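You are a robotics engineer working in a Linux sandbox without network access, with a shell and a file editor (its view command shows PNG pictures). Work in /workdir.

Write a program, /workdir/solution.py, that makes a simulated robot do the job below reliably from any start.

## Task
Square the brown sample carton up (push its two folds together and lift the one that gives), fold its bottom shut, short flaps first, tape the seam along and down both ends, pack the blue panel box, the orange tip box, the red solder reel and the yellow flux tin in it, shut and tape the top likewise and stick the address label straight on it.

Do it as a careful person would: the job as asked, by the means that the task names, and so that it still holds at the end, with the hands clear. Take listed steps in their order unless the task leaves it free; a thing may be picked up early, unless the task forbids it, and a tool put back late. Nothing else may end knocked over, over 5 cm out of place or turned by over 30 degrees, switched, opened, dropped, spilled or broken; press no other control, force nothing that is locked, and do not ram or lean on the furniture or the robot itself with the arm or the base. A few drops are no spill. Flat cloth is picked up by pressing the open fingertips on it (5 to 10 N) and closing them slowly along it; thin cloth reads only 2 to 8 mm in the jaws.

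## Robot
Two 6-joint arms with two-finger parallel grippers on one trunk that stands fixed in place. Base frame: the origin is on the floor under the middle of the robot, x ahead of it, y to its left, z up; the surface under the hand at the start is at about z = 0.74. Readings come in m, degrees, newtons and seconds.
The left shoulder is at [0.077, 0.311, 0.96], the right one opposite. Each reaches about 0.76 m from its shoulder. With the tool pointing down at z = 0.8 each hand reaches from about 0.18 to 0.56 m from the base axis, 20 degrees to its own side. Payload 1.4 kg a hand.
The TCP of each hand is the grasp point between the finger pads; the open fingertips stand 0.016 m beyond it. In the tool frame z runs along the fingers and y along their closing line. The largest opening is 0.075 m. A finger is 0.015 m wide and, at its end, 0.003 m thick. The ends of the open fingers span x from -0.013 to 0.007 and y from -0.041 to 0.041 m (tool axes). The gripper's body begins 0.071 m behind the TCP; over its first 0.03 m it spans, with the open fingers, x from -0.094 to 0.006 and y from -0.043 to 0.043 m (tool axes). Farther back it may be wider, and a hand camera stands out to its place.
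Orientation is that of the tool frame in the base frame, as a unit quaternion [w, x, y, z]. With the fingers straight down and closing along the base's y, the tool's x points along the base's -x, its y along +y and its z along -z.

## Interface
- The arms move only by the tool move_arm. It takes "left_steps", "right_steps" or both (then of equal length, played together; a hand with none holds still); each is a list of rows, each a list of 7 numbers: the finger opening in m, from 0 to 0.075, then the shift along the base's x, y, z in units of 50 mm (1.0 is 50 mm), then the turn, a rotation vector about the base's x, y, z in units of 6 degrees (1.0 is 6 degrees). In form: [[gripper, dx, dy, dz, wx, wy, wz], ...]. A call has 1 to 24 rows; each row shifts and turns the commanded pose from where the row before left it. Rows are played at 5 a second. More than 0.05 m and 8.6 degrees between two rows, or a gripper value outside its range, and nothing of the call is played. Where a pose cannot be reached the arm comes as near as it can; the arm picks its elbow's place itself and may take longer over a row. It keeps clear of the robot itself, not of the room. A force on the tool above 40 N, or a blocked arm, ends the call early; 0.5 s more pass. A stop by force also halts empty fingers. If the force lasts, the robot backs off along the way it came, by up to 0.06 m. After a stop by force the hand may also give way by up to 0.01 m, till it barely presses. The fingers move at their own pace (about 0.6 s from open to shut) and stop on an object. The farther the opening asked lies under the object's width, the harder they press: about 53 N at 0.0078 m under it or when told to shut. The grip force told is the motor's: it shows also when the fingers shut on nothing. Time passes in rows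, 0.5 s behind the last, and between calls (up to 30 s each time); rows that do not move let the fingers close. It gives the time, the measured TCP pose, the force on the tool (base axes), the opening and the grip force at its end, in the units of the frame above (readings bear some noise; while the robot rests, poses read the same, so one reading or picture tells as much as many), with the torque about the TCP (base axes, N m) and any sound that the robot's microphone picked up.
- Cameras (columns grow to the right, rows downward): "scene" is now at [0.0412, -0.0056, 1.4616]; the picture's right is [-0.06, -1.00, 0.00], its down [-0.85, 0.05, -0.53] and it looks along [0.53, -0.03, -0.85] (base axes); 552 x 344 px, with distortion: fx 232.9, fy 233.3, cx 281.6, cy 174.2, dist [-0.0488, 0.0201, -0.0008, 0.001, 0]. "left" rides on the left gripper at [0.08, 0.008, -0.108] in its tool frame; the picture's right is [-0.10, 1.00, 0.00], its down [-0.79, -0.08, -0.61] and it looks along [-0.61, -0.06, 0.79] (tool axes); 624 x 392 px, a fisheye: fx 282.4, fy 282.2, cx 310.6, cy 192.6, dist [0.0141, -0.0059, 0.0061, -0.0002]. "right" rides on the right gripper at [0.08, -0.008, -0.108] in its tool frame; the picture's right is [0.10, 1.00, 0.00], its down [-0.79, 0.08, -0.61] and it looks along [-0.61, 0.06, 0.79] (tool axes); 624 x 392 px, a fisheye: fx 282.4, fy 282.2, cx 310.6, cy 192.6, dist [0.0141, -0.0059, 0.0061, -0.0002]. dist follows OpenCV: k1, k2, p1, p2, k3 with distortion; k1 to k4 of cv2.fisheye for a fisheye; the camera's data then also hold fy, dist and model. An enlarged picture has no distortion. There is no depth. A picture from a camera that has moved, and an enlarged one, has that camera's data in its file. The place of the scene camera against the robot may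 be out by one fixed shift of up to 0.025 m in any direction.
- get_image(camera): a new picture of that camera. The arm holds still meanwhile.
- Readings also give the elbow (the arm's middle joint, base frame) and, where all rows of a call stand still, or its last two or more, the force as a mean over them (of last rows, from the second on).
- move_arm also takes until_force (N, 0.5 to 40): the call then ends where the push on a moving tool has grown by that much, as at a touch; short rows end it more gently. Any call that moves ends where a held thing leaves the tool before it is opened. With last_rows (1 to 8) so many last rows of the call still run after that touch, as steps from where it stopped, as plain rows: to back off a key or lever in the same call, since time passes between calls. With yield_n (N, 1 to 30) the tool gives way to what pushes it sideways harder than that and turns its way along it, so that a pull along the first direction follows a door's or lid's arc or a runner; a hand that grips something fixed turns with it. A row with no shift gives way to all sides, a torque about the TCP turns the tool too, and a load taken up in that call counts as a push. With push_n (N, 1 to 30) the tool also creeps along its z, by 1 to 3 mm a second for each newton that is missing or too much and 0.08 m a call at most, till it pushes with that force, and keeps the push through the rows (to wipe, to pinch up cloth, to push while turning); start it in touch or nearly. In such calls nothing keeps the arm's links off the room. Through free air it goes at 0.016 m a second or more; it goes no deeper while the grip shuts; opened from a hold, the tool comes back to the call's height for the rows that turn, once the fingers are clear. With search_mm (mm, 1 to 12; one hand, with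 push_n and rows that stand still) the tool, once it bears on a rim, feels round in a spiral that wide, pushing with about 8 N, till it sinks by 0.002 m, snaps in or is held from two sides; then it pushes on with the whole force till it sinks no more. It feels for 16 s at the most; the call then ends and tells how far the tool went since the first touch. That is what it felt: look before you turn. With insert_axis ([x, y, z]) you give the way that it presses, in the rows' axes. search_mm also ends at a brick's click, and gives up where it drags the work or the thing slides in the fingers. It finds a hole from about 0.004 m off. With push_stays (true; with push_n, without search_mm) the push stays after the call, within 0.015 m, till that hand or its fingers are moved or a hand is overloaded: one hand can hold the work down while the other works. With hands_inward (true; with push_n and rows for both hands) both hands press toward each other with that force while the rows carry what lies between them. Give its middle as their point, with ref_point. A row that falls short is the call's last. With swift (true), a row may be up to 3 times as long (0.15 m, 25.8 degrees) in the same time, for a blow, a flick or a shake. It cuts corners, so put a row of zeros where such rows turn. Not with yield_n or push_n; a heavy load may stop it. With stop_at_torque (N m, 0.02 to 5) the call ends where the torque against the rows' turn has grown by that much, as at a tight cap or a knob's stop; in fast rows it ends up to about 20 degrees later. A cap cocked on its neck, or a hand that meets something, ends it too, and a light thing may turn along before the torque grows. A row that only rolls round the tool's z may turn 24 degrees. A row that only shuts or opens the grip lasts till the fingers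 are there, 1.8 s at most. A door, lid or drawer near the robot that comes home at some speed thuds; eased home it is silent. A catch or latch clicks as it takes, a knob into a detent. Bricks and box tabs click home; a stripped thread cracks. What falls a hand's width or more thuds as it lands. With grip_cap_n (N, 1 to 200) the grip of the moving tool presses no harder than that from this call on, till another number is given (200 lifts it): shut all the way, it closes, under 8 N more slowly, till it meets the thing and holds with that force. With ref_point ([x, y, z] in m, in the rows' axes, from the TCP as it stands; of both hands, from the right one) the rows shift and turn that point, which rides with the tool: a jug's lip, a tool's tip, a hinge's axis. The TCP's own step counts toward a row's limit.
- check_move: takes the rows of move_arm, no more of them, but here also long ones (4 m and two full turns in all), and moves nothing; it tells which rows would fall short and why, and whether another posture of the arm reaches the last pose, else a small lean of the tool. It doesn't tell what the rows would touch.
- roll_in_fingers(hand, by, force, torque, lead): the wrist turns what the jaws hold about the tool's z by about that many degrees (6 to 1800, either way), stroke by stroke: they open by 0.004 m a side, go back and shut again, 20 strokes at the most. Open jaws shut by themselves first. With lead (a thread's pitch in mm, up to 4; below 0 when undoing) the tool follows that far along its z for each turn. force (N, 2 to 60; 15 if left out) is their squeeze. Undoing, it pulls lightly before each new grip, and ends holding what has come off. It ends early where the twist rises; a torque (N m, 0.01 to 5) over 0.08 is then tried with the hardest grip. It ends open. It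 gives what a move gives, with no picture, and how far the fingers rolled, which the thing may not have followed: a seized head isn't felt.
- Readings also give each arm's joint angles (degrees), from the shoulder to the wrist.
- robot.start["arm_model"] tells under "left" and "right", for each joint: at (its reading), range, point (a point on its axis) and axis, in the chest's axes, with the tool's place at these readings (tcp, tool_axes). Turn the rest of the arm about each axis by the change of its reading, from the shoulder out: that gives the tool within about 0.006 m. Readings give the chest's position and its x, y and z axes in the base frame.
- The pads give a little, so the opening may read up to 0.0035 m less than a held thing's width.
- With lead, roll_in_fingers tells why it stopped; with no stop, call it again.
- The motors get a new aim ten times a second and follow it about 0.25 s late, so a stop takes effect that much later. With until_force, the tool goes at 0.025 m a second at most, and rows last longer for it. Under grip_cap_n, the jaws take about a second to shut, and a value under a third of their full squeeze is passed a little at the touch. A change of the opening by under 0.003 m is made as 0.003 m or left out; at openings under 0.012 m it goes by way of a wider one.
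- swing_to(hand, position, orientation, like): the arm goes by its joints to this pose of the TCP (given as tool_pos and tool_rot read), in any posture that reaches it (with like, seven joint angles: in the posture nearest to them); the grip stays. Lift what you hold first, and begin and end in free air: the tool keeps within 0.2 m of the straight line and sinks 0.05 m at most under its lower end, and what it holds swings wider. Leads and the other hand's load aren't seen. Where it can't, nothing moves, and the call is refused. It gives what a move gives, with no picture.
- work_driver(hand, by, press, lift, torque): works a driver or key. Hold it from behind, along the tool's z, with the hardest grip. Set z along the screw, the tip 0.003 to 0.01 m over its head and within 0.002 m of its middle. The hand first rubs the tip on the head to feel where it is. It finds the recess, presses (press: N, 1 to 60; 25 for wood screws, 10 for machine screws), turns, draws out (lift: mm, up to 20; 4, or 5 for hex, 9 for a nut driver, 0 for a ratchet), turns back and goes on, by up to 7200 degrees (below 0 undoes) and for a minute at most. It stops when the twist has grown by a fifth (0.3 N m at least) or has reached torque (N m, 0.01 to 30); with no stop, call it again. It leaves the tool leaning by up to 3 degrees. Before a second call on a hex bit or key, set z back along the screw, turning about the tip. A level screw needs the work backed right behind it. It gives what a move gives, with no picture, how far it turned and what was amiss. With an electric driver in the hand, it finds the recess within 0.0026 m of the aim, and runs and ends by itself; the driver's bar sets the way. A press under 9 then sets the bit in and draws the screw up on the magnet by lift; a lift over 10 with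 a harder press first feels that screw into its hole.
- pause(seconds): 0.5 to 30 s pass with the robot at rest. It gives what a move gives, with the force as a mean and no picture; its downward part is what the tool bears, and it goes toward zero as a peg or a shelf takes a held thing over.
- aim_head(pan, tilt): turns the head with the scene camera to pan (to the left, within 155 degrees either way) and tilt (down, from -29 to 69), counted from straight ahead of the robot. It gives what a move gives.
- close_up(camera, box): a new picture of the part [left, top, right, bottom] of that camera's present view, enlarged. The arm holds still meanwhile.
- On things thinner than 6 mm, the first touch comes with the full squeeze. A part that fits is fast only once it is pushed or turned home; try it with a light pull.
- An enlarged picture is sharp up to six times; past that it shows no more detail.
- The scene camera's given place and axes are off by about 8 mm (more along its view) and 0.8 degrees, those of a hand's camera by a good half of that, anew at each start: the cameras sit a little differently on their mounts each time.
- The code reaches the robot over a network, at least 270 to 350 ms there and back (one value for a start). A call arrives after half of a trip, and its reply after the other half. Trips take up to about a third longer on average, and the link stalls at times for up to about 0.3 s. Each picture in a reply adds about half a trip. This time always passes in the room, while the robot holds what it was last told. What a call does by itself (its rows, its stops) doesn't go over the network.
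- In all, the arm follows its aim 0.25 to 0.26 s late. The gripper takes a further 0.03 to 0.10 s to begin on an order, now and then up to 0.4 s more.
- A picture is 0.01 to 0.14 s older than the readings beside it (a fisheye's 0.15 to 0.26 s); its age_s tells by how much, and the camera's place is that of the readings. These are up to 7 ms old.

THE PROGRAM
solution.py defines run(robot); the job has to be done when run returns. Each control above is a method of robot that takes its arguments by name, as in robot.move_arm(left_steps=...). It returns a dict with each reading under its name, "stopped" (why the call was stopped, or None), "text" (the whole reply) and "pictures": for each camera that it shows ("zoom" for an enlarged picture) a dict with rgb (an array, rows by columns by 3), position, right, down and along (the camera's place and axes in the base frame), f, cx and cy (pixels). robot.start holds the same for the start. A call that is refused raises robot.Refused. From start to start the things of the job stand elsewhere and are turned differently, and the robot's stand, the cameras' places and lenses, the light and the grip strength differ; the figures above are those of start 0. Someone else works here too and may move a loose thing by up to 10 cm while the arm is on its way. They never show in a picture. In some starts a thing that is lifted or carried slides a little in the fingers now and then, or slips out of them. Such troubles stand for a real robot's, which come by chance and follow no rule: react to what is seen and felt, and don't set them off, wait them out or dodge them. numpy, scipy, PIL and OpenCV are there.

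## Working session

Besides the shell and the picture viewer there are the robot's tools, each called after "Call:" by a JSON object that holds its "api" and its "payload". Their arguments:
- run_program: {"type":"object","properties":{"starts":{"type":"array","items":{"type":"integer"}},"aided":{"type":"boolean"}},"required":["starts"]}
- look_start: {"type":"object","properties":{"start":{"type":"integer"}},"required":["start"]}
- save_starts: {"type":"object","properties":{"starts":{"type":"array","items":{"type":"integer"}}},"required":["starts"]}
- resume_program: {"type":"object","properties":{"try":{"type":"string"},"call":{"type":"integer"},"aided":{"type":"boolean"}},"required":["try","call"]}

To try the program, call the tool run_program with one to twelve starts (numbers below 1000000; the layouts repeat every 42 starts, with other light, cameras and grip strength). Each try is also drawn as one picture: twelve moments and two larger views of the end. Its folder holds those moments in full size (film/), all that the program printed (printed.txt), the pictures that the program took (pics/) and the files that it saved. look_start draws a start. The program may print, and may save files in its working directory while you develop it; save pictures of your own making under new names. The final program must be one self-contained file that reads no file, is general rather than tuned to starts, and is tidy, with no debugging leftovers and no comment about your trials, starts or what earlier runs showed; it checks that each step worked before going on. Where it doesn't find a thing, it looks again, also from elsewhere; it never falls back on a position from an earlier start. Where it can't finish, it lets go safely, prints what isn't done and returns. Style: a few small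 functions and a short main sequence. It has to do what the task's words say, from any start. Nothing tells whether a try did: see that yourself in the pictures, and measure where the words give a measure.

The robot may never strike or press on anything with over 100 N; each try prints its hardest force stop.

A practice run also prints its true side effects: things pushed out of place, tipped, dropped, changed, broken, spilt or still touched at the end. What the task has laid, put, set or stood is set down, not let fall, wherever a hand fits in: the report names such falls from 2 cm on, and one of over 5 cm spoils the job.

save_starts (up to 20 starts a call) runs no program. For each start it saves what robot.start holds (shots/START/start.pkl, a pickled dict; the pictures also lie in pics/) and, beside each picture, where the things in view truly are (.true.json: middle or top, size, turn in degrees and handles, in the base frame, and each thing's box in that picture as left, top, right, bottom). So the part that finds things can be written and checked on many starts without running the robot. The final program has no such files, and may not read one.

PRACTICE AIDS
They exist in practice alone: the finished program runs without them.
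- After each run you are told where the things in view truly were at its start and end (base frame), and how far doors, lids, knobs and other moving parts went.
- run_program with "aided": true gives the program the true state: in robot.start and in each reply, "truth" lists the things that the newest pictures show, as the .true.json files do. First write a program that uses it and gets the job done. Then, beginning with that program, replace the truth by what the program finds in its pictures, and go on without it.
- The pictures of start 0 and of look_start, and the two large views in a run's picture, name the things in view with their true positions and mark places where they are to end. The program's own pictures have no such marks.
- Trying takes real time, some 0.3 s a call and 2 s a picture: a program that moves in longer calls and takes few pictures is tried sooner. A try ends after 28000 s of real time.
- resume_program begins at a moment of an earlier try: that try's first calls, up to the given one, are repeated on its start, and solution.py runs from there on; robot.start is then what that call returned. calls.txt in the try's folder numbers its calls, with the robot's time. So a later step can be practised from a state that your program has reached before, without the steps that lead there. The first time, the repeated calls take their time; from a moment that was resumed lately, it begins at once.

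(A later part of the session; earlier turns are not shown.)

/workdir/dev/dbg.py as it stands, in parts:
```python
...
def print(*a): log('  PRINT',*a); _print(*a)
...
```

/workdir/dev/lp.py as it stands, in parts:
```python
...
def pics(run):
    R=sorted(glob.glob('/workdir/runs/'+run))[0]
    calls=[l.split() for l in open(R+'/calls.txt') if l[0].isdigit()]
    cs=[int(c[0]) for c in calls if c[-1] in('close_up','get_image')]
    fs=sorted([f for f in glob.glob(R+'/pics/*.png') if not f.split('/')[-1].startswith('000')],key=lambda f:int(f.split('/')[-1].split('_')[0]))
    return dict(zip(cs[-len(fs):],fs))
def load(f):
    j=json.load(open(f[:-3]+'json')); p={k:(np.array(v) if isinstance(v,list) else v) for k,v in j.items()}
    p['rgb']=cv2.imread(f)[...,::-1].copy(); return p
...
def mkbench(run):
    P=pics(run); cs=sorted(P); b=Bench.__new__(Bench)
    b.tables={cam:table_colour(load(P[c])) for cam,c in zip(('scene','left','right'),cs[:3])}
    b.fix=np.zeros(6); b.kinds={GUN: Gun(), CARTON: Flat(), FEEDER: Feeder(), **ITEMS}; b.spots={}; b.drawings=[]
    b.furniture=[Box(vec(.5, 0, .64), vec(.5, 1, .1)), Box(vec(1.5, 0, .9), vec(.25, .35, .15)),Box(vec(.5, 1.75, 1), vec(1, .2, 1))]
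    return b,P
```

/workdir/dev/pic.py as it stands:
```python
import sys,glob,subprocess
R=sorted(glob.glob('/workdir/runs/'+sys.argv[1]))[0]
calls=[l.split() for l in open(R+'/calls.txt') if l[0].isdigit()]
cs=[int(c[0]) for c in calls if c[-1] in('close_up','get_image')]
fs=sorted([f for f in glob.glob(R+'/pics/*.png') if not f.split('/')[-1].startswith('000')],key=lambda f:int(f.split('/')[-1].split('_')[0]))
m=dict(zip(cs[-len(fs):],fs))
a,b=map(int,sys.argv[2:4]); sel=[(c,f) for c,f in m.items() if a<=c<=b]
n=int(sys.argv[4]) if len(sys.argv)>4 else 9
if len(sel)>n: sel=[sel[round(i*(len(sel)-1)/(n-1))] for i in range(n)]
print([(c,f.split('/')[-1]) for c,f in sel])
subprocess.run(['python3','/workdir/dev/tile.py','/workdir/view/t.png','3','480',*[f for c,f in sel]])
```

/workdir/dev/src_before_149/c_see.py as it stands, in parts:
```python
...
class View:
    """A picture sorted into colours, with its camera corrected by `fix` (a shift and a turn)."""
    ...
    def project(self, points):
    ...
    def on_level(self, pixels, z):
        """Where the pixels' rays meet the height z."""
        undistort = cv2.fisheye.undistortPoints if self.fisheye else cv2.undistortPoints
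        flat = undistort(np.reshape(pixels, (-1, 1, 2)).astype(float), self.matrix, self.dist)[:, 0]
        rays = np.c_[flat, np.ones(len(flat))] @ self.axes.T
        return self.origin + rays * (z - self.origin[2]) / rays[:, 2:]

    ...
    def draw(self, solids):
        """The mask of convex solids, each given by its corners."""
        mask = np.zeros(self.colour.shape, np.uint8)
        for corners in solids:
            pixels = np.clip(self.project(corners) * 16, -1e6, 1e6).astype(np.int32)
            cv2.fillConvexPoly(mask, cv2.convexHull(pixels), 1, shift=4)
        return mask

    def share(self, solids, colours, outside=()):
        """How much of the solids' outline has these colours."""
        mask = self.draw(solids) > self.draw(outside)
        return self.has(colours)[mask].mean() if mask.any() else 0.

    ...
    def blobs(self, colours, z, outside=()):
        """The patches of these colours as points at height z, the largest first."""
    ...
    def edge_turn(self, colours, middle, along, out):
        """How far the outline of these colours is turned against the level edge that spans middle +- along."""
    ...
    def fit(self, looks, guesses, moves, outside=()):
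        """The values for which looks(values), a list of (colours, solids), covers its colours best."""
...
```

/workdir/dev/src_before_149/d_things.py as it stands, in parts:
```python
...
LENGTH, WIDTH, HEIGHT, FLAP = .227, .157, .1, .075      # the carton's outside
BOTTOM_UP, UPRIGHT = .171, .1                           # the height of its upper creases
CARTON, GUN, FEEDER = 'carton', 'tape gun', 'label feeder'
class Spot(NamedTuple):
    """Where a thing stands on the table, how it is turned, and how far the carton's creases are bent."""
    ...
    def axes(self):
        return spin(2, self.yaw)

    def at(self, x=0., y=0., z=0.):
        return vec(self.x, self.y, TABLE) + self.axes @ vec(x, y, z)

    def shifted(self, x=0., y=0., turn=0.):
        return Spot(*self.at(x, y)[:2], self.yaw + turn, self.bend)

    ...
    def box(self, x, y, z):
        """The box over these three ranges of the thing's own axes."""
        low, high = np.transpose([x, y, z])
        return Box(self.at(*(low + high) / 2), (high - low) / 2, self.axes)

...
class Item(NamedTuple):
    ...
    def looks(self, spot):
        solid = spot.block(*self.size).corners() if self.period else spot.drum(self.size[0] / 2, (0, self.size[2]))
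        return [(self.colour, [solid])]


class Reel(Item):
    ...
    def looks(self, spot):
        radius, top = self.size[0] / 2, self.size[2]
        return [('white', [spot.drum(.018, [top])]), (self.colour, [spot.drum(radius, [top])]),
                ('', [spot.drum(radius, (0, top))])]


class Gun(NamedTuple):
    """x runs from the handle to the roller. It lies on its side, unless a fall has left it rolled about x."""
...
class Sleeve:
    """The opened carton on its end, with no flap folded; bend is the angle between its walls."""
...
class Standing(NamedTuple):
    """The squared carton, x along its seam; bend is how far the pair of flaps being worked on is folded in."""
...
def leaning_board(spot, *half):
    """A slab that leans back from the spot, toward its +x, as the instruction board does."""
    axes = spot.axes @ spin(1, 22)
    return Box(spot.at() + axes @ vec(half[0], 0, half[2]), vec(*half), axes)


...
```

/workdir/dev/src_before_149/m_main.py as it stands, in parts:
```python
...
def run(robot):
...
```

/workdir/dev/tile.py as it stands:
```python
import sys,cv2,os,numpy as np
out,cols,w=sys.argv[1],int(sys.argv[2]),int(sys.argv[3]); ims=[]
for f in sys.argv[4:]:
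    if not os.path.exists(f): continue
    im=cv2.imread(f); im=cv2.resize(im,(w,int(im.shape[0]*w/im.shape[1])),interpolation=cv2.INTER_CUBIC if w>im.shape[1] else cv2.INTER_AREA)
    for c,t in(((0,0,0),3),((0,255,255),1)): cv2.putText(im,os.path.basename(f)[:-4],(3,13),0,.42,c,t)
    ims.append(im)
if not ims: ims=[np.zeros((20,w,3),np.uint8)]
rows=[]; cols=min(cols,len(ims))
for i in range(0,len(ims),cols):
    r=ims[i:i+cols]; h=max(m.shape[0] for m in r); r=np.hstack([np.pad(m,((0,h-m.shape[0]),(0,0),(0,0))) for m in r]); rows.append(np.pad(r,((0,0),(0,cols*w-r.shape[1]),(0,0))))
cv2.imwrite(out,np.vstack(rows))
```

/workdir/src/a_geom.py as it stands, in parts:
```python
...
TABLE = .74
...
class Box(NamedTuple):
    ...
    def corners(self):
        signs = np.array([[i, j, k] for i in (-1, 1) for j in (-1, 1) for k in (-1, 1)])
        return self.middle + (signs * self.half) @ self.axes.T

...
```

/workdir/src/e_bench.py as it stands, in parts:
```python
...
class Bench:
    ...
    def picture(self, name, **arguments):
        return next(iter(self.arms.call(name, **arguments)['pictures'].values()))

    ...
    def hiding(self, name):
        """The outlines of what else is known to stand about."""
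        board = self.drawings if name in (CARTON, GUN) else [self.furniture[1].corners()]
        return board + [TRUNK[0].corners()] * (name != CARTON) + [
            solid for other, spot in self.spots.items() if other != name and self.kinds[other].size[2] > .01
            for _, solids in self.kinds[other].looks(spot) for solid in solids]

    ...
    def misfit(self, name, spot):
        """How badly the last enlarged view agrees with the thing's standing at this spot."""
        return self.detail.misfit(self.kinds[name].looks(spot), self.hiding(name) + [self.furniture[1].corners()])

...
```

View /workdir/view/a.png

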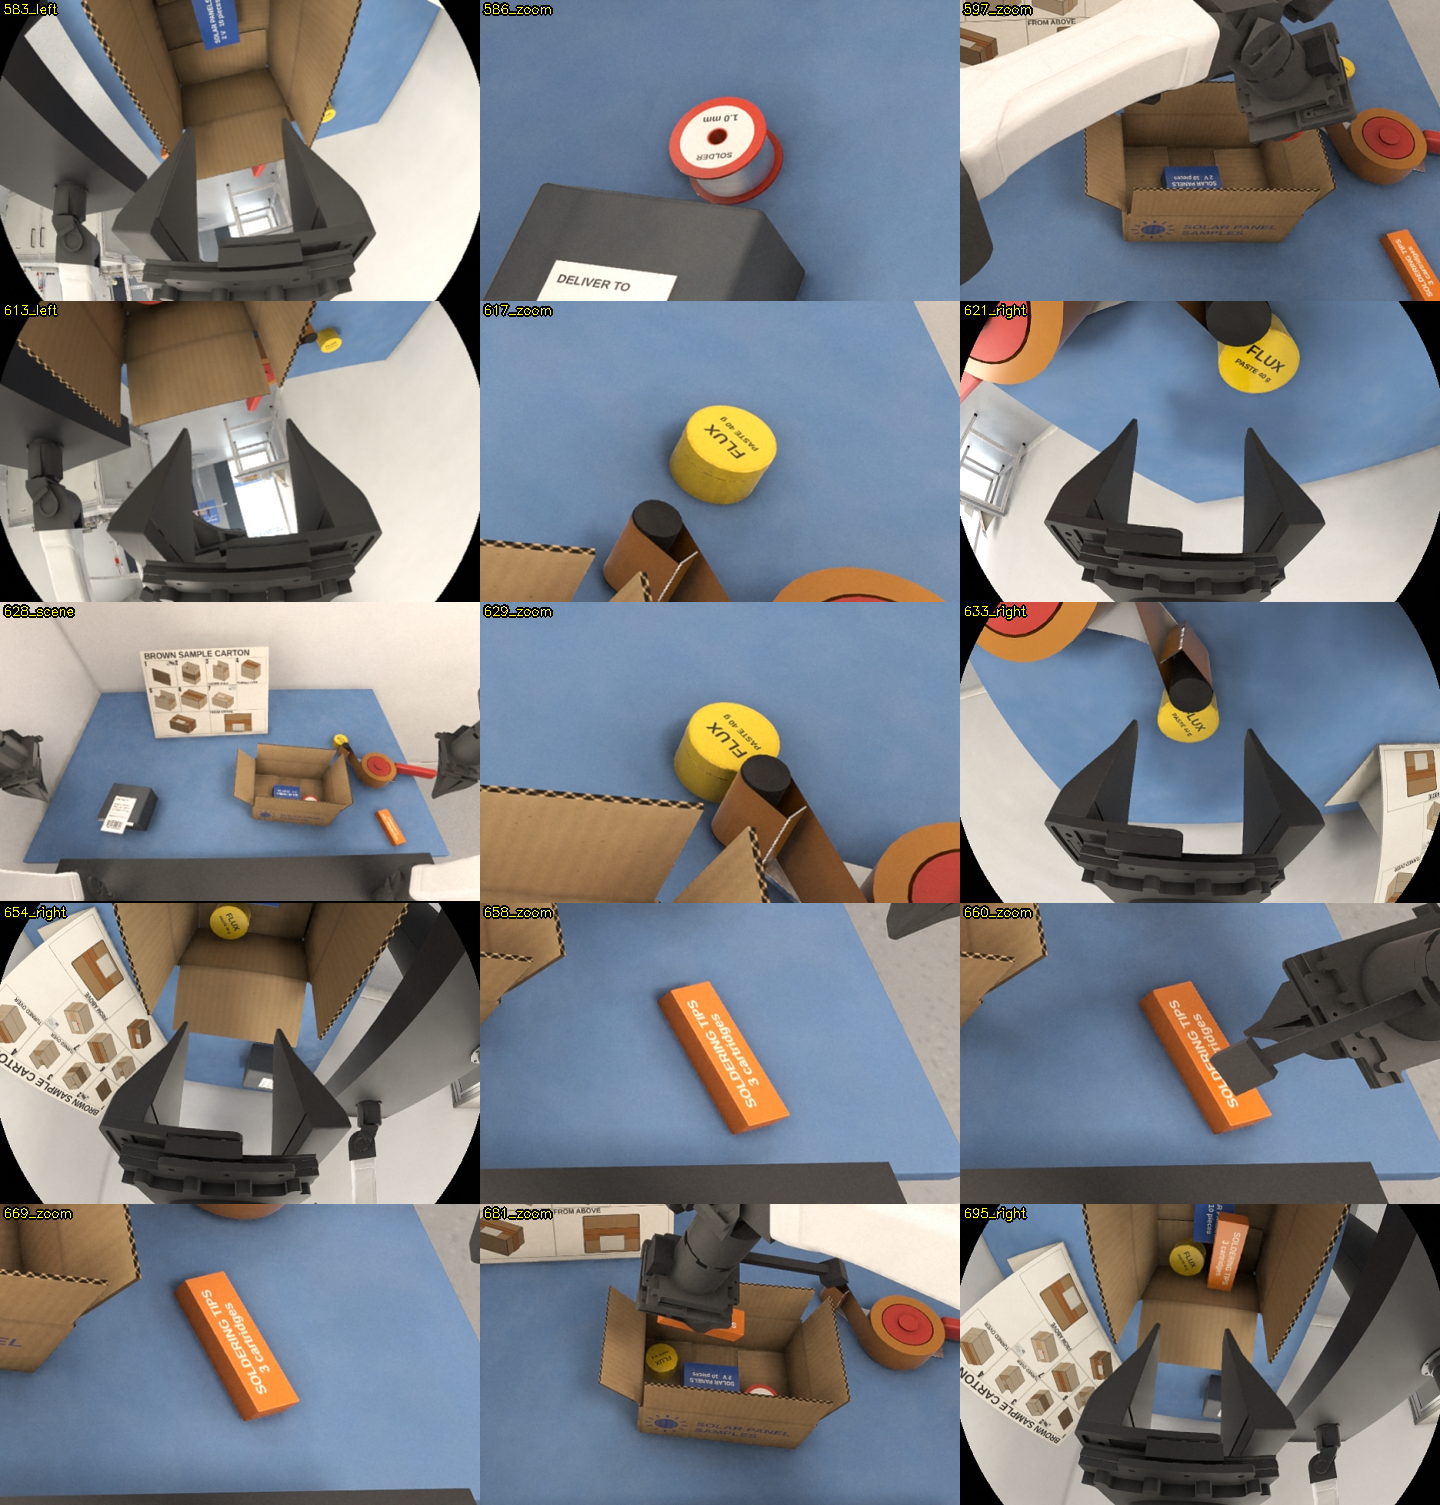

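```bash
cd /workdir; cat src/d_things.py; cat src/c_see.py
```

```text
# ---------------------------------------------------------------- the things

LENGTH, WIDTH, HEIGHT, FLAP = .227, .157, .1, .075      # the carton's outside
BOTTOM_UP, UPRIGHT = .171, .1                           # the height of its upper creases
CARTON, GUN, FEEDER = 'carton', 'tape gun', 'label feeder'


class Spot(NamedTuple):
    """Where a thing stands on the table, how it is turned, and how far the carton's creases are bent."""
    x: float
    y: float
    yaw: float
    bend: float = 0.

    @property
    def axes(self):
        return spin(2, self.yaw)

    def at(self, x=0., y=0., z=0.):
        return vec(self.x, self.y, TABLE) + self.axes @ vec(x, y, z)

    def shifted(self, x=0., y=0., turn=0.):
        return Spot(*self.at(x, y)[:2], self.yaw + turn, self.bend)

    def toward(self, other, part):
        return Spot(*(vec(*self) + part * (vec(*other) - self)))

    def apart(self, other):
        """How far a point a hand's width from the middle is from its place in the other spot."""
        return norm(self.at() - other.at()) + .1 * abs(np.radians(self.yaw - other.yaw))

    def box(self, x, y, z):
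        """The box over these three ranges of the thing's own axes."""
        low, high = np.transpose([x, y, z])
        return Box(self.at(*(low + high) / 2), (high - low) / 2, self.axes)

    def block(self, length, width, height):
        return self.box((-length / 2, length / 2), (-width / 2, width / 2), (0, height))

    def drum(self, radius, heights, x=0., y=0.):
        rim = spin(2, np.arange(0, 360, 20))[..., 0] * radius
        return np.vstack([self.at(x, y, z) + rim for z in heights])


class Item(NamedTuple):
    colour: str
    size: tuple
    period: int             # the turn after which it looks the same; 0 if it is round
    bends = ()              # bends to try, from the least to the most, if it has creases

    def boxes(self, spot):
        return [spot.block(*self.size)]

    def looks(self, spot):
        solid = spot.block(*self.size).corners() if self.period else spot.drum(self.size[0] / 2, (0, self.size[2]))
        return [(self.colour, [solid])]


class Reel(Item):
    """Its winding mirrors what is around it, so only the upper flange has colours to go by."""

    def looks(self, spot):
        radius, top = self.size[0] / 2, self.size[2]
        return [('white', [spot.drum(.018, [top])]), (self.colour, [spot.drum(radius, [top])]),
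                ('', [spot.drum(radius, (0, top))])]


class Gun(NamedTuple):
    """x runs from the handle to the roller. It lies on its side, unless a fall has left it rolled about x."""
    roll: int = 0
    colour, size, period, bends = 'red', (.3, .125, .055), 360, ()

    def pose(self, spot):
        """Where the gun's own origin and axes are."""
        pitch, height = {90: (-6.7, .046), -90: (-20.6, .049)}.get(self.roll, (0, .029))
        axes = spot.axes @ spin(1, pitch) @ spin(0, self.roll)
        return spot.at(z=height) - .029 * axes[:, 2], axes

    def boxes(self, spot):
        origin, axes = self.pose(spot)
        return [Box(origin + axes @ np.mean(ranges, 1), np.ptp(ranges, 1) / 2, axes) for ranges in (
            ((-.154, -.02), (-.03, -.004), (0, .045)), ((-.018, .092), (-.035, .05), (0, .058)),
            ((-.005, .08), (-.048, .063), (0, .058)), ((.08, .154), (-.063, -.02), (0, .055)))]

    def looks(self, spot):
        origin, axes = self.pose(spot)
        own, front = Spot(0, 0, 0), axes[:, 2] @ (1.46 * Z - origin) > 0
        band = np.array([own.at(x, y, z) for x, y in ((.13, -.0555), (.086, .032)) for z in (.005, .053)])
        plate = np.array([own.at(x, y) for x, y in ((-.035, -.035), (-.035, .024), (.064, .028), (.141, -.042))])
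        parts = [
            ('white grey', [plate] * (not front)),
            ('red', [own.box((-.1535, -.03), (-.028, -.006), (.014, .044)).corners(),
                     own.drum(.034, (.055 * front,), .037, .0075)]),
            ('dark', [own.drum(.0125, (.054 * front,), .141, -.05)]),
            ('tape orange', [own.drum(.055, (.005, .053), .037, .0075),
                             own.drum(.0125, (.005, .053), .141, -.05), band])]
        return [(colours, [origin + (solid - own.at()) @ axes.T for solid in solids]) for colours, solids in parts]


class Feeder(NamedTuple):
    """The label hangs over its edge toward -y."""
    loaded: bool = True
    colour, size, bends = 'dark', (.12, .118, .075), ()

    @property
    def period(self):
        return 360 if self.loaded else 90

    def boxes(self, spot):
        return [spot.block(*self.size), spot.box((-.031, .031), (-.083, 0), (.07, .076))]

    def looks(self, spot):
        return [('white', [spot.box((-.031, .031), (-.083, .017), (.074, .075)).corners()])] * self.loaded + [
            ('dark', [spot.box((-.059, .059), (-.05, .059), (0, .075)).corners()])]


class Flat:
    """The carton as it comes; the fold that gives is toward +x, and the bottom flaps are toward -y."""
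    colour, size, period, bends = 'card', (.372, .246, .008), 180, ()

    def boxes(self, spot):
        return [spot.block(*self.size)]

    def looks(self, spot):
        return [('card', [spot.block(*self.size).corners()])]


class Tube:
    """The opened carton on its side; bend is the angle of its short walls to the table."""
    colour, size, period, bends = 'card', (.33, .246, .157), 180, (2, 45, 90, 120)

    def boxes(self, spot):
        shift, height = .152 * cos(spot.bend), .152 * sin(spot.bend) + .005
        return [spot.box((part * shift - .114 + min(0, shift / 3), part * shift + .114 + max(0, shift / 3)),
                         (-.123, .123), (part * height, (part + 1 / 3) * height)) for part in (0, 1 / 3, 2 / 3)]

    def looks(self, spot):
        floor = spot.block(LENGTH, .246, .004 + .004 * cos(spot.bend)).corners()
        return [('card', [np.vstack([floor, floor + spot.axes @ vec(cos(spot.bend), 0, sin(spot.bend)) * .153])])]


class Sleeve:
    """The opened carton on its end, with no flap folded; bend is the angle between its walls."""
    colour, size, period, bends, rim = 'card', (.3, .2, .246), 180, (25, 60, 90, 125), BOTTOM_UP

    def boxes(self, spot):
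        short, long = spot.shifted(turn=spot.bend), spot
        return [Box(spot.at(z=.123) + s * apart * across.axes[:, 0], vec(half, .002, .123), wall.axes)
                for wall, half, across, apart in ((short, WIDTH / 2, long, .112), (long, LENGTH / 2, short, .0765))
                for s in (1, -1)]

    def looks(self, spot):
        return [(self.colour, [box.corners() for box in self.boxes(spot)])]


class Standing(NamedTuple):
    """The squared carton, x along its seam; bend is how far the pair of flaps being worked on is folded in."""
    rim: float              # the height of the upper creases
    pair: str
    colour, size, period, bends = 'card tape', (.3, .2, .24), 180, (-60, 0, 50, 95)

    def boxes(self, spot):
        short, long = (spot.bend, 0) if self.pair == 'short' else (90, spot.bend)
        flaps = []
        for turn, half, across, angle in ((0, .112, .072, short), (180, .112, .072, short),
                                          (90, .0765, .11, long), (270, .0765, .11, long)):
            axes = spin(2, spot.yaw + turn) @ spin(1, -angle)
            flaps.append(Box(spot.shifted(turn=turn).at(half, 0, self.rim) + axes[:, 2] * FLAP / 2,
                             vec(.002, across, FLAP / 2), axes))
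        return [spot.block(LENGTH, WIDTH, self.rim), *flaps]

    def looks(self, spot):
        return [(self.colour, [box.corners() for box in self.boxes(spot)])]


def leaning_board(spot, *half):
    """A slab that leans back from the spot, toward its +x, as the instruction board does."""
    axes = spot.axes @ spin(1, 22)
    return Box(spot.at() + axes @ vec(half[0], 0, half[2]), vec(*half), axes)


def board_looks(place):
    spot = Spot(*place)
    return [('white grey card tape', [leaning_board(spot, 0, .21, .045).corners()]),
            ('table', [spot.box((-.05, .1), (-.28, .28), (0, 0)).corners()])]


ITEMS = {'blue panel box': Item('blue sheen', (.08, .046, .038), 180),
         'orange tip box': Item('orange tape', (.1, .032, .024), 180),
         'red solder reel': Reel('red pink', (.052, .052, .032), 0),
         'yellow flux tin': Item('yellow', (.048, .048, .03), 0)}


# ---------------------------------------------------------------- seeing

# log(red / green) and log(blue / green), counted from the table's
HUES = {'table': (0, 0), 'blue': (-.12, .25), 'sheen': (.14, .1), 'grey': (.23, -.25), 'card': (.45, -.59),
        'tape': (.62, -.83), 'orange': (.78, -.96), 'red': (1.1, -.36), 'pink': (.6, -.22), 'yellow': (.36, -1.3)}
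COLOURS = [*HUES, 'dark', 'white']
FINGERS = np.array([(x, s * y, z) for s in (1, -1) for x, y, z in
                    ((.007, .003, .016), (-.008, .003, .016), (.007, .023, -.05), (-.07, .023, -.05))])


def logs(picture):
    return np.log(cv2.GaussianBlur(picture['rgb'].astype(np.float32), (0, 0), .8) + 8)


def table_colour(picture):
    """The commonest bluish colour."""
    light = logs(picture)
    blueness = light[..., 2] - light[..., 0]
    return np.median(light[blueness > .75 * np.percentile(blueness, 93)], 0)


class View:
    """A picture sorted into colours, with its camera corrected by `fix` (a shift and a turn)."""

    def __init__(self, picture, table, fix=np.zeros(6)):
        self.picture = picture
        self.correct(fix)
        self.matrix = np.array([[picture['f'], 0, picture['cx']], [0, picture.get('fy', picture['f']), picture['cy']],
                                [0, 0, 1]])
        self.dist = vec(*picture.get('dist', np.zeros(5)))
        self.fisheye = picture.get('model') == 'fisheye'
        self.cover = 0.                                 # how many pixels speak for the last fit
        light = logs(picture) - table
        self.hue = light[..., (0, 2)] - light[..., 1:2]
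        self.colour = np.argmin([((self.hue - centre) ** 2).sum(-1) for centre in HUES.values()], 0)
        grey = self.colour == COLOURS.index('grey')
        self.colour[grey & (light[..., 1] < -.05)] = COLOURS.index('dark')
        self.colour[grey & (light[..., 1] > .3)] = COLOURS.index('white')

    def correct(self, fix):
        self.origin = self.picture['position'] + fix[:3]
        self.axes = cv2.Rodrigues(fix[3:])[0] @ np.column_stack([self.picture[k] for k in ('right', 'down', 'along')])

    def project(self, points):
        local = (points - self.origin) @ self.axes
        flat = local[..., :2] / np.maximum(local[..., 2:], .01)
        radius, k = np.linalg.norm(flat, axis=-1, keepdims=True) + 1e-9, self.dist
        if self.fisheye:
            flat = flat / radius * np.arctan(radius) * np.polyval([*k[::-1], 1], np.arctan(radius) ** 2)
        else:
            flat = flat * (1 + k[0] * radius ** 2 + k[1] * radius ** 4)
        return flat * np.diag(self.matrix)[:2] + self.matrix[:2, 2]

    def on_level(self, pixels, z):
        """Where the pixels' rays meet the height z."""
        undistort = cv2.fisheye.undistortPoints if self.fisheye else cv2.undistortPoints
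        flat = undistort(np.reshape(pixels, (-1, 1, 2)).astype(float), self.matrix, self.dist)[:, 0]
        rays = np.c_[flat, np.ones(len(flat))] @ self.axes.T
        return self.origin + rays * (z - self.origin[2]) / rays[:, 2:]

    def shows(self, point):
        return ((0 < self.project(point)) & (self.project(point) < self.colour.shape[::-1])).all()

    def has(self, colours):
        return np.isin(self.colour, [COLOURS.index(name) for name in colours.split()])

    def draw(self, solids):
        """The mask of convex solids, each given by its corners."""
        mask = np.zeros(self.colour.shape, np.uint8)
        for corners in solids:
            pixels = np.clip(self.project(corners) * 16, -1e6, 1e6).astype(np.int32)
            cv2.fillConvexPoly(mask, cv2.convexHull(pixels), 1, shift=4)
        return mask

    def share(self, solids, colours, outside=()):
        """How much of the solids' outline has these colours."""
        mask = self.draw(solids) > self.draw(outside)
        return self.has(colours)[mask].mean() if mask.any() else 0.

    def misfit(self, looks, outside):
        """The bare table inside the outline and the thing's colours just around it, against its colours inside."""
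        inside = self.draw([solid for _, solids in looks for solid in solids])
        matt = self.draw([solid for colours, solids in looks if colours for solid in solids])
        around = cv2.dilate(inside, np.ones((int(inside.sum() ** .5 / 3) | 1,) * 2)) > inside | self.draw(outside)
        colours = set(' '.join(colours for colours, _ in looks).split())
        own = self.has(' '.join(colours - {'dark', 'grey', 'white'} or colours - {'dark'} or colours))
        return (self.has('table')[matt > 0].sum() + own[around].sum()) / (own[inside > 0].sum() + 1)

    def hue_at(self, points):
        return cv2.mean(self.hue,
                        self.draw([Box(point, np.full(3, .003)).corners() for point in points]))[:2] * vec(1, 1)

    def blobs(self, colours, z, outside=()):
        """The patches of these colours as points at height z, the largest first."""
        mask = cv2.morphologyEx((self.has(colours) > self.draw(outside)).astype(np.uint8),
                                cv2.MORPH_OPEN, np.ones((2, 2)))
        count, labels, stats, _ = cv2.connectedComponentsWithStats(mask)
        order = 1 + np.argsort(-stats[1:, cv2.CC_STAT_AREA])
        return [self.on_level(np.argwhere(labels == i)[:, ::-1], z)
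                for i in order[:8] if stats[i, cv2.CC_STAT_AREA] > 8]

    def edge_turn(self, colours, middle, along, out):
        """How far the outline of these colours is turned against the level edge that spans middle +- along."""
        places, offsets = np.linspace(-1, 1, 41), np.arange(-.014, .014, .0005)
        pixels = self.project(middle + places[:, None, None] * along + offsets[:, None] * out).astype(np.float32)
        own = cv2.remap(self.has(colours).astype(np.float32), pixels, None, cv2.INTER_LINEAR)
        reach = offsets[np.cumsum(own - .3, 1).argmax(1)]
        seen = abs(reach) < .012
        if seen.sum() > 15:
            return np.degrees(theilslopes(reach[seen], places[seen])[0]) / np.cross(along, out)[2]

    def fit(self, looks, guesses, moves, outside=()):
        """The values for which looks(values), a list of (colours, solids), covers its colours best."""
        other = np.where(self.has('table'), -1, -.2)
        worth = {colours: np.where(self.has(colours) > self.draw(outside), 1, other * bool(colours)).astype(np.float32)
                 for colours, _ in looks(guesses[0])}

        def score(values):
            total, covered = 0., np.zeros(self.colour.shape, np.uint8)
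            for colours, solids in looks(values):
                mask = cv2.subtract(self.draw(solids), covered)
                total += cv2.mean(worth[colours], mask)[0] * cv2.countNonZero(mask)
                covered |= mask
            return total

        def climb(values, sizes):
            best, start, most = score(values), values, 36 * np.abs(moves).max(0)
            for size in sizes:
                before = None
                while before != best:
                    before = best
                    for move in np.vstack([moves, -moves]) * size:
                        while (abs(values + move - start) <= most).all() and (tried := score(values + move)) > best:
                            best, values = tried, values + move
            return values, best

        guesses = sorted((vec(*guess) for guess in guesses), key=score)[-4:]
        rough, _ = max((climb(guess, (4, 2)) for guess in guesses), key=lambda found: found[1])
        values, self.cover = climb(rough, (1, .5, .25))
        return values

    def fingertip(self, tcp, axes, reach):
        """The pixel of the shut fingers' tip, within `reach` of where it should be, and how well the wedge fits."""
        tip = tcp + axes @ TIP
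        pixel = self.project(tip)
        scale = self.matrix[0, 0] / ((tip - self.origin) @ self.axes[:, 2])
        half, room = int(.022 * scale), int(reach * scale)
        edge = 2 * (half + room)
        column, row = np.clip(np.round(pixel), 0, np.array(self.colour.shape[::-1])).astype(int) + edge
        wedge = np.pad(self.draw([tcp + FINGERS @ axes.T]), edge)
        wedge = wedge[row - half:row + half + 1, column - half:column + half + 1]
        ring = cv2.dilate(wedge, np.ones((half // 2 * 2 + 1,) * 2)) - wedge
        template = (wedge / max(wedge.sum(), 1) - ring / max(ring.sum(), 1)).astype(np.float32)
        dark = np.pad(self.has('dark').astype(np.float32), edge, constant_values=.5)
        half += room
        dark = dark[row - half:row + half + 1, column - half:column + half + 1]
        match = cv2.matchTemplate(dark, template, cv2.TM_CCORR)
        _, quality, _, place = cv2.minMaxLoc(match)
        return pixel + place - room, quality


def camera_fix(sightings):
    """The scene camera's shift and turn that put the fingertips, each a (view, tcp, axes), where they are seen."""
    fix = np.zeros(6)
    for reach in (.055, .015):
        found = [(view, tcp + axes @ TIP, *view.fingertip(tcp, axes, reach)) for view, tcp, axes in sightings]
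        found = [entry for entry in found if entry[3] > .6]

        def misses(fix):
            for view, *_ in sightings:
                view.correct(fix)
            return np.array([(view.project(tip) - pixel) / view.matrix[0, 0] * norm(tip - view.origin)
                             for view, tip, pixel, _ in found]).ravel()

        prior = vec(.02, .02, .02, .012, .012, .012)
        fix = least_squares(lambda fix: np.r_[misses(fix) / .003, fix / prior], fix, loss='soft_l1', x_scale=prior).x
        agreeing = (np.linalg.norm(misses(fix).reshape(-1, 2), axis=1) < .01).sum()
    return fix, agreeing
```

```bash
cd /workdir; python3 dev/pic.py 149_start150 440 534 15; cp view/t.png view/a.png
cat > /tmp/g.py <<'E'
exec(open('/workdir/dev/lp.py').read())
b,P=mkbench('149_start163')
b.near,b.far,b.left,b.right=.22,.95,.6,-.6
whole=View(load(P[764]),b.tables['scene']); view=View(load(P[765]),b.tables['scene']); b.detail=view; b.whole=whole
top=whole.blobs('table',TABLE)[0]; far=np.percentile(top[:,0],99.8)
guesses = list(product(far - np.arange(.14, .3, .03), np.arange(-.3, .31, .05), (-15, 0, 15)))
board = Spot(*whole.fit(board_looks, guesses, np.diag([.002, .002, .5]))); print(board)
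b.furniture[1]=leaning_board(board.shifted(-.012), .08, .222, .16)
patches = whole.blobs('card tape orange', TABLE, [board.box((-.6, 0), (-1, 1), (0, 0)).corners()])
b.drawings = [1.2 * patch - .2 * patch.mean(0) for patch in patches]
b.kinds[CARTON]=Standing(.1,'long'); b.spots[CARTON]=Spot(.396,-.023,-42,52)
hid=b.hiding(GUN)
im=view.picture['rgb'][...,::-1].copy(); im[view.draw(hid)>0]//=2
ims=[]
for patch in whole.blobs('red', TABLE + .04, hid)[:3]:
    print('patch',np.median(patch,0),len(patch))
    guesses = [Spot(*np.median(patch, 0)[:2], yaw).shifted(ahead) for yaw in range(0, 360, 15) for ahead in (-.037, .09)]
    for roll in (0,90,-90,180):
        kind=b.kinds[GUN]=Gun(roll)
        moves=[(.002, 0, 0, 0), (0, .002, 0, 0),(0, 0, .2 / kind.size[0], 0)]
        v=view.fit(lambda v: kind.looks(Spot(*v)),guesses,np.array(moves),hid); s=Spot(*v)
        print(roll,v,view.cover,[[round(view.share(so,c,hid),2) for c in(own,'table')] for own,so in kind.looks(s) if 'red' in own],b.misfit(GUN,s))
        i=im.copy()
        for c,solids in kind.looks(s):
            for so in solids: cv2.polylines(i,[cv2.convexHull(view.project(so).astype(np.int32))],True,(0,255,0),1)
        ims.append(i)
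cv2.imwrite('/workdir/view/b.png',np.vstack([np.hstack(ims[:2]),np.hstack(ims[2:4])]))
E
python3 /tmp/g.py
```

```text
[(443, '491_zoom.png'), (448, '496_zoom.png'), (463, '512_zoom.png'), (468, '517_zoom.png'), (469, '518_zoom.png'), (475, '524_zoom.png'), (477, '526_zoom.png'), (482, '531_zoom.png'), (484, '533_zoom.png'), (488, '537_zoom.png'), (493, '542_zoom.png'), (500, '550_zoom.png'), (503, '553_zoom.png'), (516, '566_zoom.png'), (532, '583_left.png')]
Spot(x=np.float64(0.6658521808137376), y=np.float64(0.051999999999999935), yaw=np.float64(0.0), bend=0.0)
patch [ 0.662 -0.19   0.78 ] 130
0 [ 0.766 -0.117 29.     0.   ] -300.8000167012215 [[np.float64(0.29), np.float64(0.01)]] 0.6766398158803222
90 [ 0.763 -0.142 32.833  0.   ] 1626.1999876499176 [[np.float64(0.31), np.float64(0.06)]] 0.8308411214953271
-90 [  0.583  -0.192 180.833   0.   ] 1142.1999926418064 [[np.float64(0.52), np.float64(0.22)]] 0.4036406806489909
180 [ 0.777 -0.131 36.     0.   ] 2549.999988436699 [[np.float64(0.27), np.float64(0.01)]] 0.7931456548347613
```

View /workdir/view/a.png

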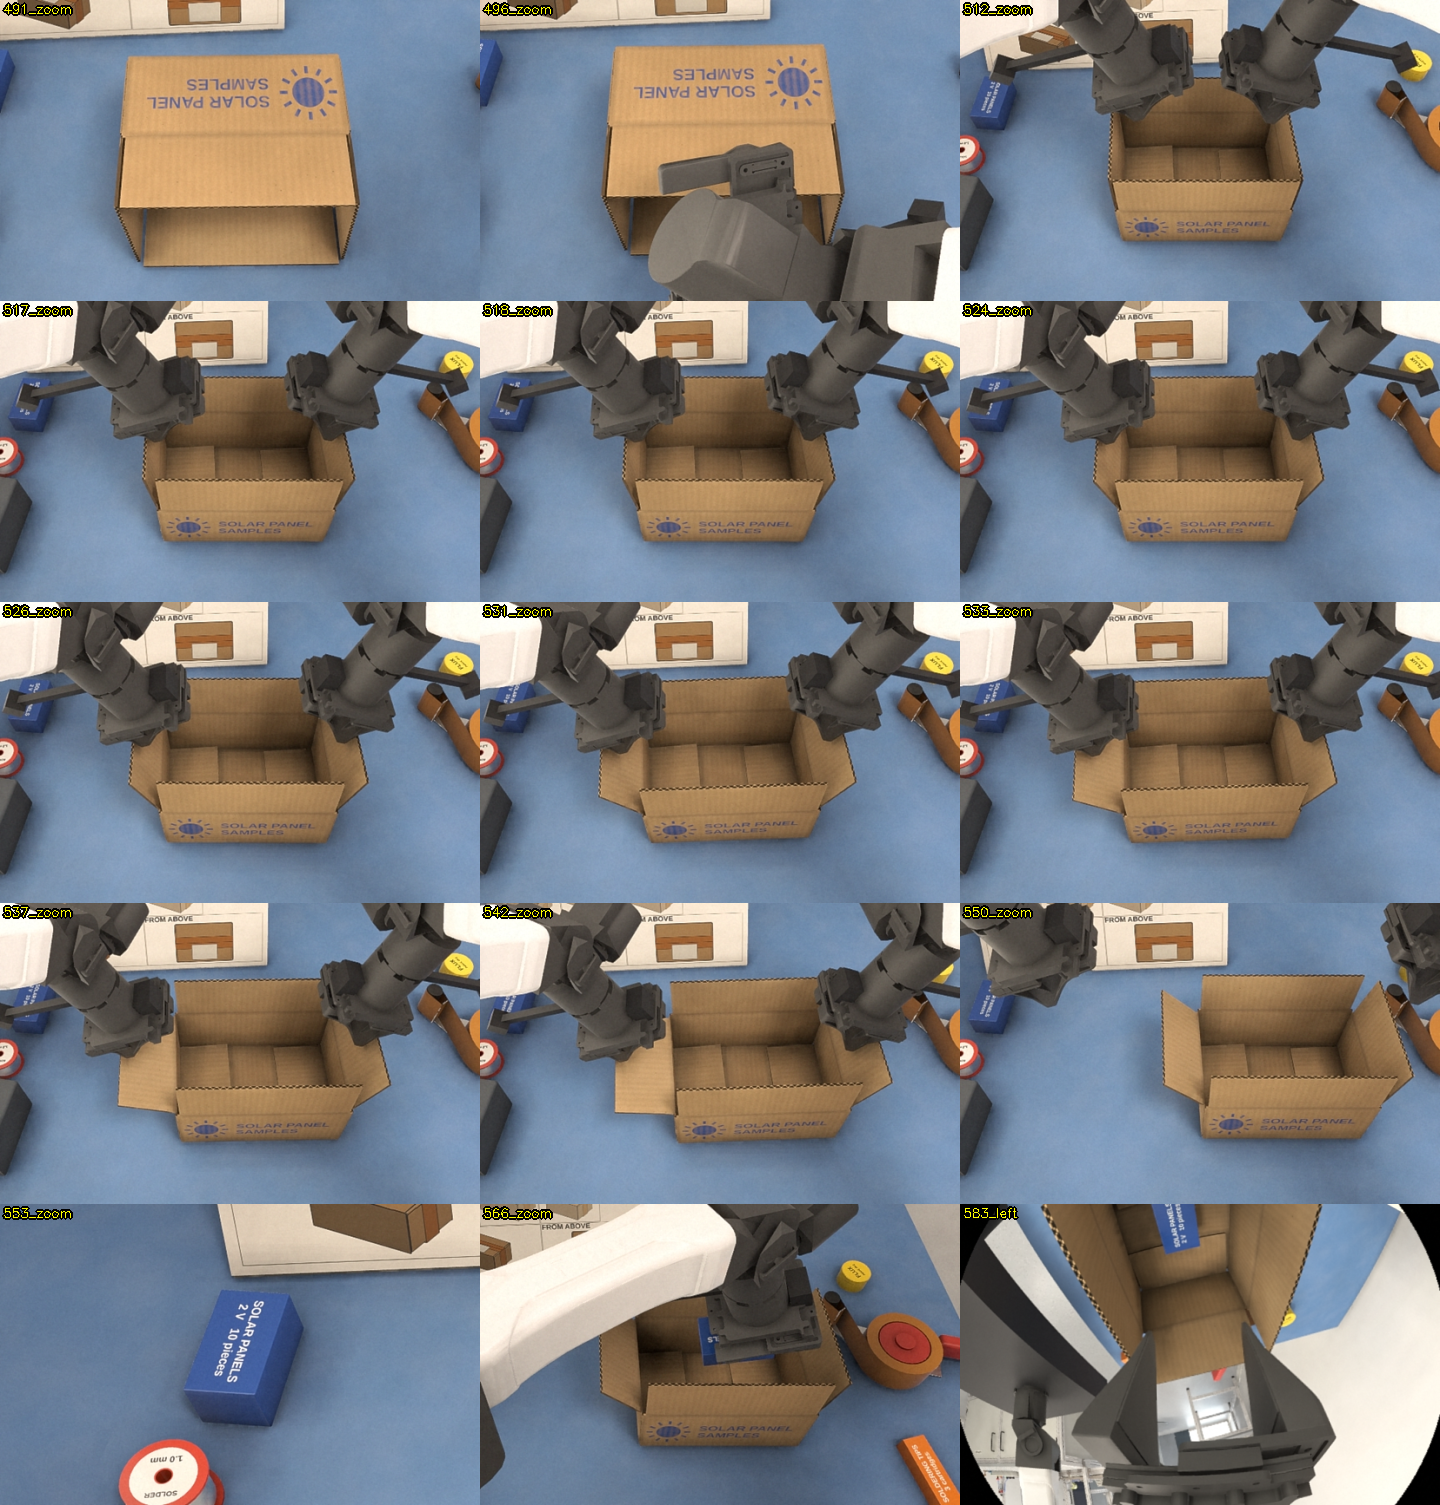

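View /workdir/view/b.png

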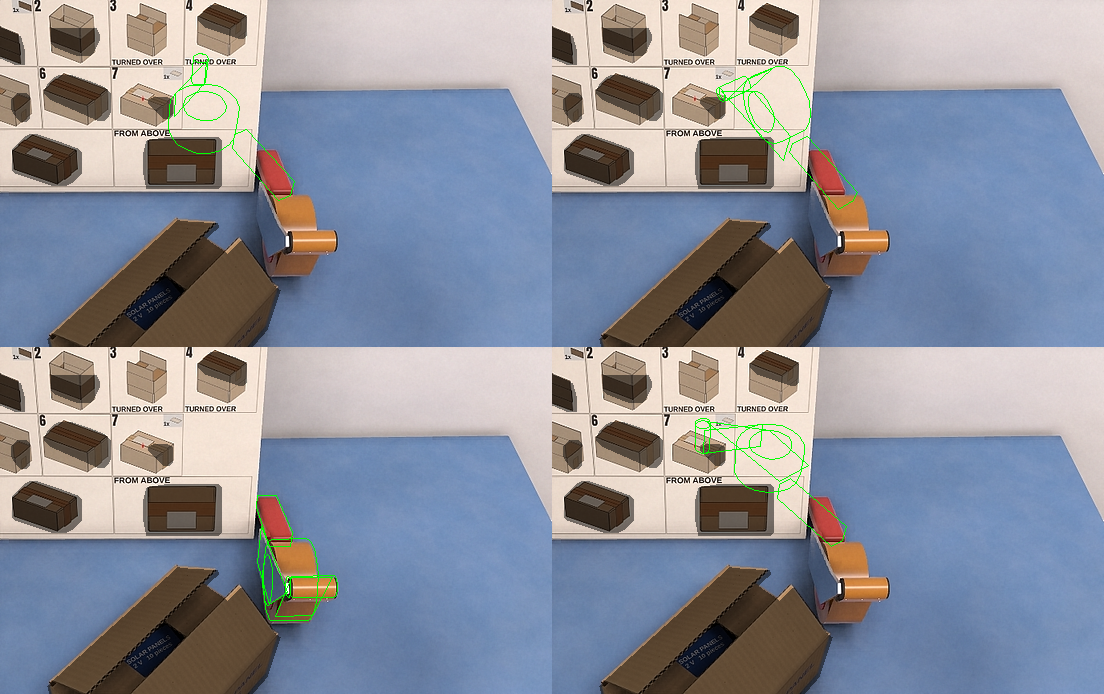

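```bash
cd /workdir; R=runs/149_start145/pics; python3 dev/tile.py view/a.png 2 720 $R/206_zoom.png $R/209_zoom.png $R/212_zoom.png $R/214_zoom.png $R/216_zoom.png $R/219_zoom.png
cat > /tmp/s.py <<'E'
exec(open('/workdir/dev/lp.py').read())
import sys
from multiprocessing import Pool
def one(run):
    b,P=mkbench(run); R='/workdir/runs/'+run
    calls=[l.split() for l in open(R+'/calls.txt') if l[0].isdigit()]
    t=[float(c[1]) for c in calls]; n=[int(c[0]) for c in calls]
    ends=[n[i] for i in range(1,len(n)) if calls[i][-1]=='pause' and 19.5<t[i]-t[i-1]<22]
    e=ends[0] if ends else 212
    cs=[c for c in P if c<e]
    k=len(cs)-1
    while cs[k]-cs[k-1]>1 and len(cs)-k<25: k-=1
    seq=cs[k-1:]
    v=View(load(P[seq[0]]),b.tables['scene'])
    mid=v.on_level(np.array(v.colour.shape[::-1])/2,TABLE+.123)[0]
    val=v.fit(lambda x:Sleeve().looks(Spot(*x,90)),[(mid[0],mid[1],-90)],np.diag([.002,.002,.6]))
    spot=Spot(*val,90); out=[]
    wall=spot.box((-LENGTH / 2, LENGTH / 2), (-WIDTH / 2, -WIDTH / 2), (0, BOTTOM_UP)).corners()
    for c in seq[1:11]:
        v=View(load(P[c]),b.tables['scene'])
        s,tu=v.fit(lambda x:[('card',[spot.shifted(-x[0],0,x[1]).box((-LENGTH / 2, LENGTH / 2), (-WIDTH / 2, -WIDTH / 2), (0, BOTTOM_UP)).corners()])],[[0,0]],np.diag([.002,1]))
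        f=v.edge_turn('card tape',spot.at(0,-WIDTH/2)+s*Y,.1*spot.axes[:,0],-spot.axes[:,1])
        out.append('%d/%s'%(s*1000,'-' if f is None else '%.1f'%f))
    return run[4:]+' n%d '%len(seq)+' '.join(out)
runs=sorted(r.split('/')[-1] for r in glob.glob('/workdir/runs/14[89]_*'))
with Pool(8) as p:
    for o in p.map(one,runs): print(o)
E
nproc; time python3 /tmp/s.py
```

```text
2
start100 n12 0/-0.0 0/-0.0 0/-0.0 -1/-0.0 0/-0.0 -1/-0.0 0/-0.0 0/-0.0 4/-0.0 8/-0.0
start101 n12 0/-0.7 0/-0.7 0/-0.8 0/-0.7 0/-0.7 0/-0.7 0/-0.6 1/-0.5 1/-0.5 0/-0.4
start102 n12 1/-0.0 4/-0.0 3/0.2 4/-0.0 5/0.2 5/0.2 9/0.4 9/0.4 10/-0.0 14/-0.0
start103 n12 0/-0.2 1/-0.2 0/-0.2 -2/0.5 -5/1.9 -10/2.2 -11/2.9 -11/2.9 -12/2.4 -52/-
start104 n12 1/0.8 1/0.8 1/0.8 1/0.8 14/1.9 18/3.8 16/3.7 16/3.6 15/3.2 16/2.6
start105 n12 0/-0.5 0/-0.5 0/-0.6 -1/-0.5 -1/-0.5 0/-0.6 1/-1.3 2/-1.2 2/-1.1 5/-1.0
start106 n12 0/-0.8 0/-0.8 0/-0.7 0/-0.7 1/-0.7 0/-0.7 0/-1.0 0/-1.0 -1/-1.2 -1/-1.4
start107 n22 0/- 0/- 0/- 0/- 0/- 0/- 0/- 0/- 0/- 0/-
start108 n12 -4/-0.0 -4/-0.0 -4/-0.0 -3/-0.0 -4/0.2 -4/0.2 -2/0.4 -2/0.7 -1/0.7 -1/0.7
start109 n12 -1/-0.0 -1/-0.0 -2/-0.0 -2/-0.0 -1/-0.0 -2/-0.0 -2/-0.0 -2/-0.0 -1/-0.0 -1/-0.0
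start110 n12 0/-0.2 0/-0.3 0/-0.3 0/-0.2 0/-0.2 0/-0.3 0/-0.9 1/-1.0 0/-1.0 4/-0.9
start111 n12 1/-0.2 1/-0.2 0/-0.2 1/-0.2 1/-0.2 2/-0.0 3/-0.0 3/-0.0 3/-0.0 4/-0.0
start126 n12 -1/-0.0 -1/-0.0 -1/-0.0 -1/-0.0 -1/-0.0 -1/-0.0 -1/-0.0 -1/-0.0 -1/-0.0 -1/-0.0
start129 n12 0/-0.0 -1/0.2 -2/0.2 -2/0.3 -1/-0.0 -2/-0.0 0/-0.5 0/-0.3 -2/-0.0 -3/-0.0
start136 n12 0/-0.4 0/-0.4 0/-0.4 0/-0.4 0/-0.4 0/-0.4 0/-0.9 0/-1.0 0/-1.0 1/-0.8
start145 n12 -2/0.8 -2/1.1 -2/1.0 -1/2.6 0/4.1 1/4.3 0/4.3 33/- 56/- 68/-
start146 n12 0/0.9 0/0.9 0/1.0 2/1.0 1/1.0 2/1.1 5/1.4 5/1.4 3/1.5 2/1.4
start149 n12 4/0.2 4/0.2 4/0.2 4/0.2 4/0.2 4/0.2 5/0.3 5/0.5 4/0.5 8/0.6
start150 n12 0/-0.5 0/-0.5 0/-0.5 0/-0.5 0/-0.5 0/-0.3 0/0.6 0/1.0 0/0.9 1/0.9
start151 n12 0/-0.7 0/-0.7 0/-0.8 -1/-0.8 0/-0.8 0/-0.7 0/-0.8 -2/-1.0 -1/-1.0 0/-1.2
start152 n12 0/-0.9 0/-0.9 0/-0.9 0/-0.9 0/-0.9 0/-0.9 0/-0.8 0/-0.8 0/-0.8 0/-0.8
start154 n12 2/-0.0 2/-0.0 2/-0.0 3/-0.0 4/-0.0 6/-0.0 6/-0.0 4/-0.5 3/-0.5 0/-1.0
start158 n12 0/-0.0 0/-0.0 0/-0.2 0/-0.0 0/-0.0 0/-0.0 0/-0.2 0/-0.3 -1/-0.3 -1/-0.0
start163 n12 2/0.8 2/0.7 2/0.8 2/0.8 2/0.7 2/0.5 1/-0.0 1/-0.0 0/-0.4 0/-0.5
real	0m8.390s
user	0m13.790s
sys	0m1.594s
```

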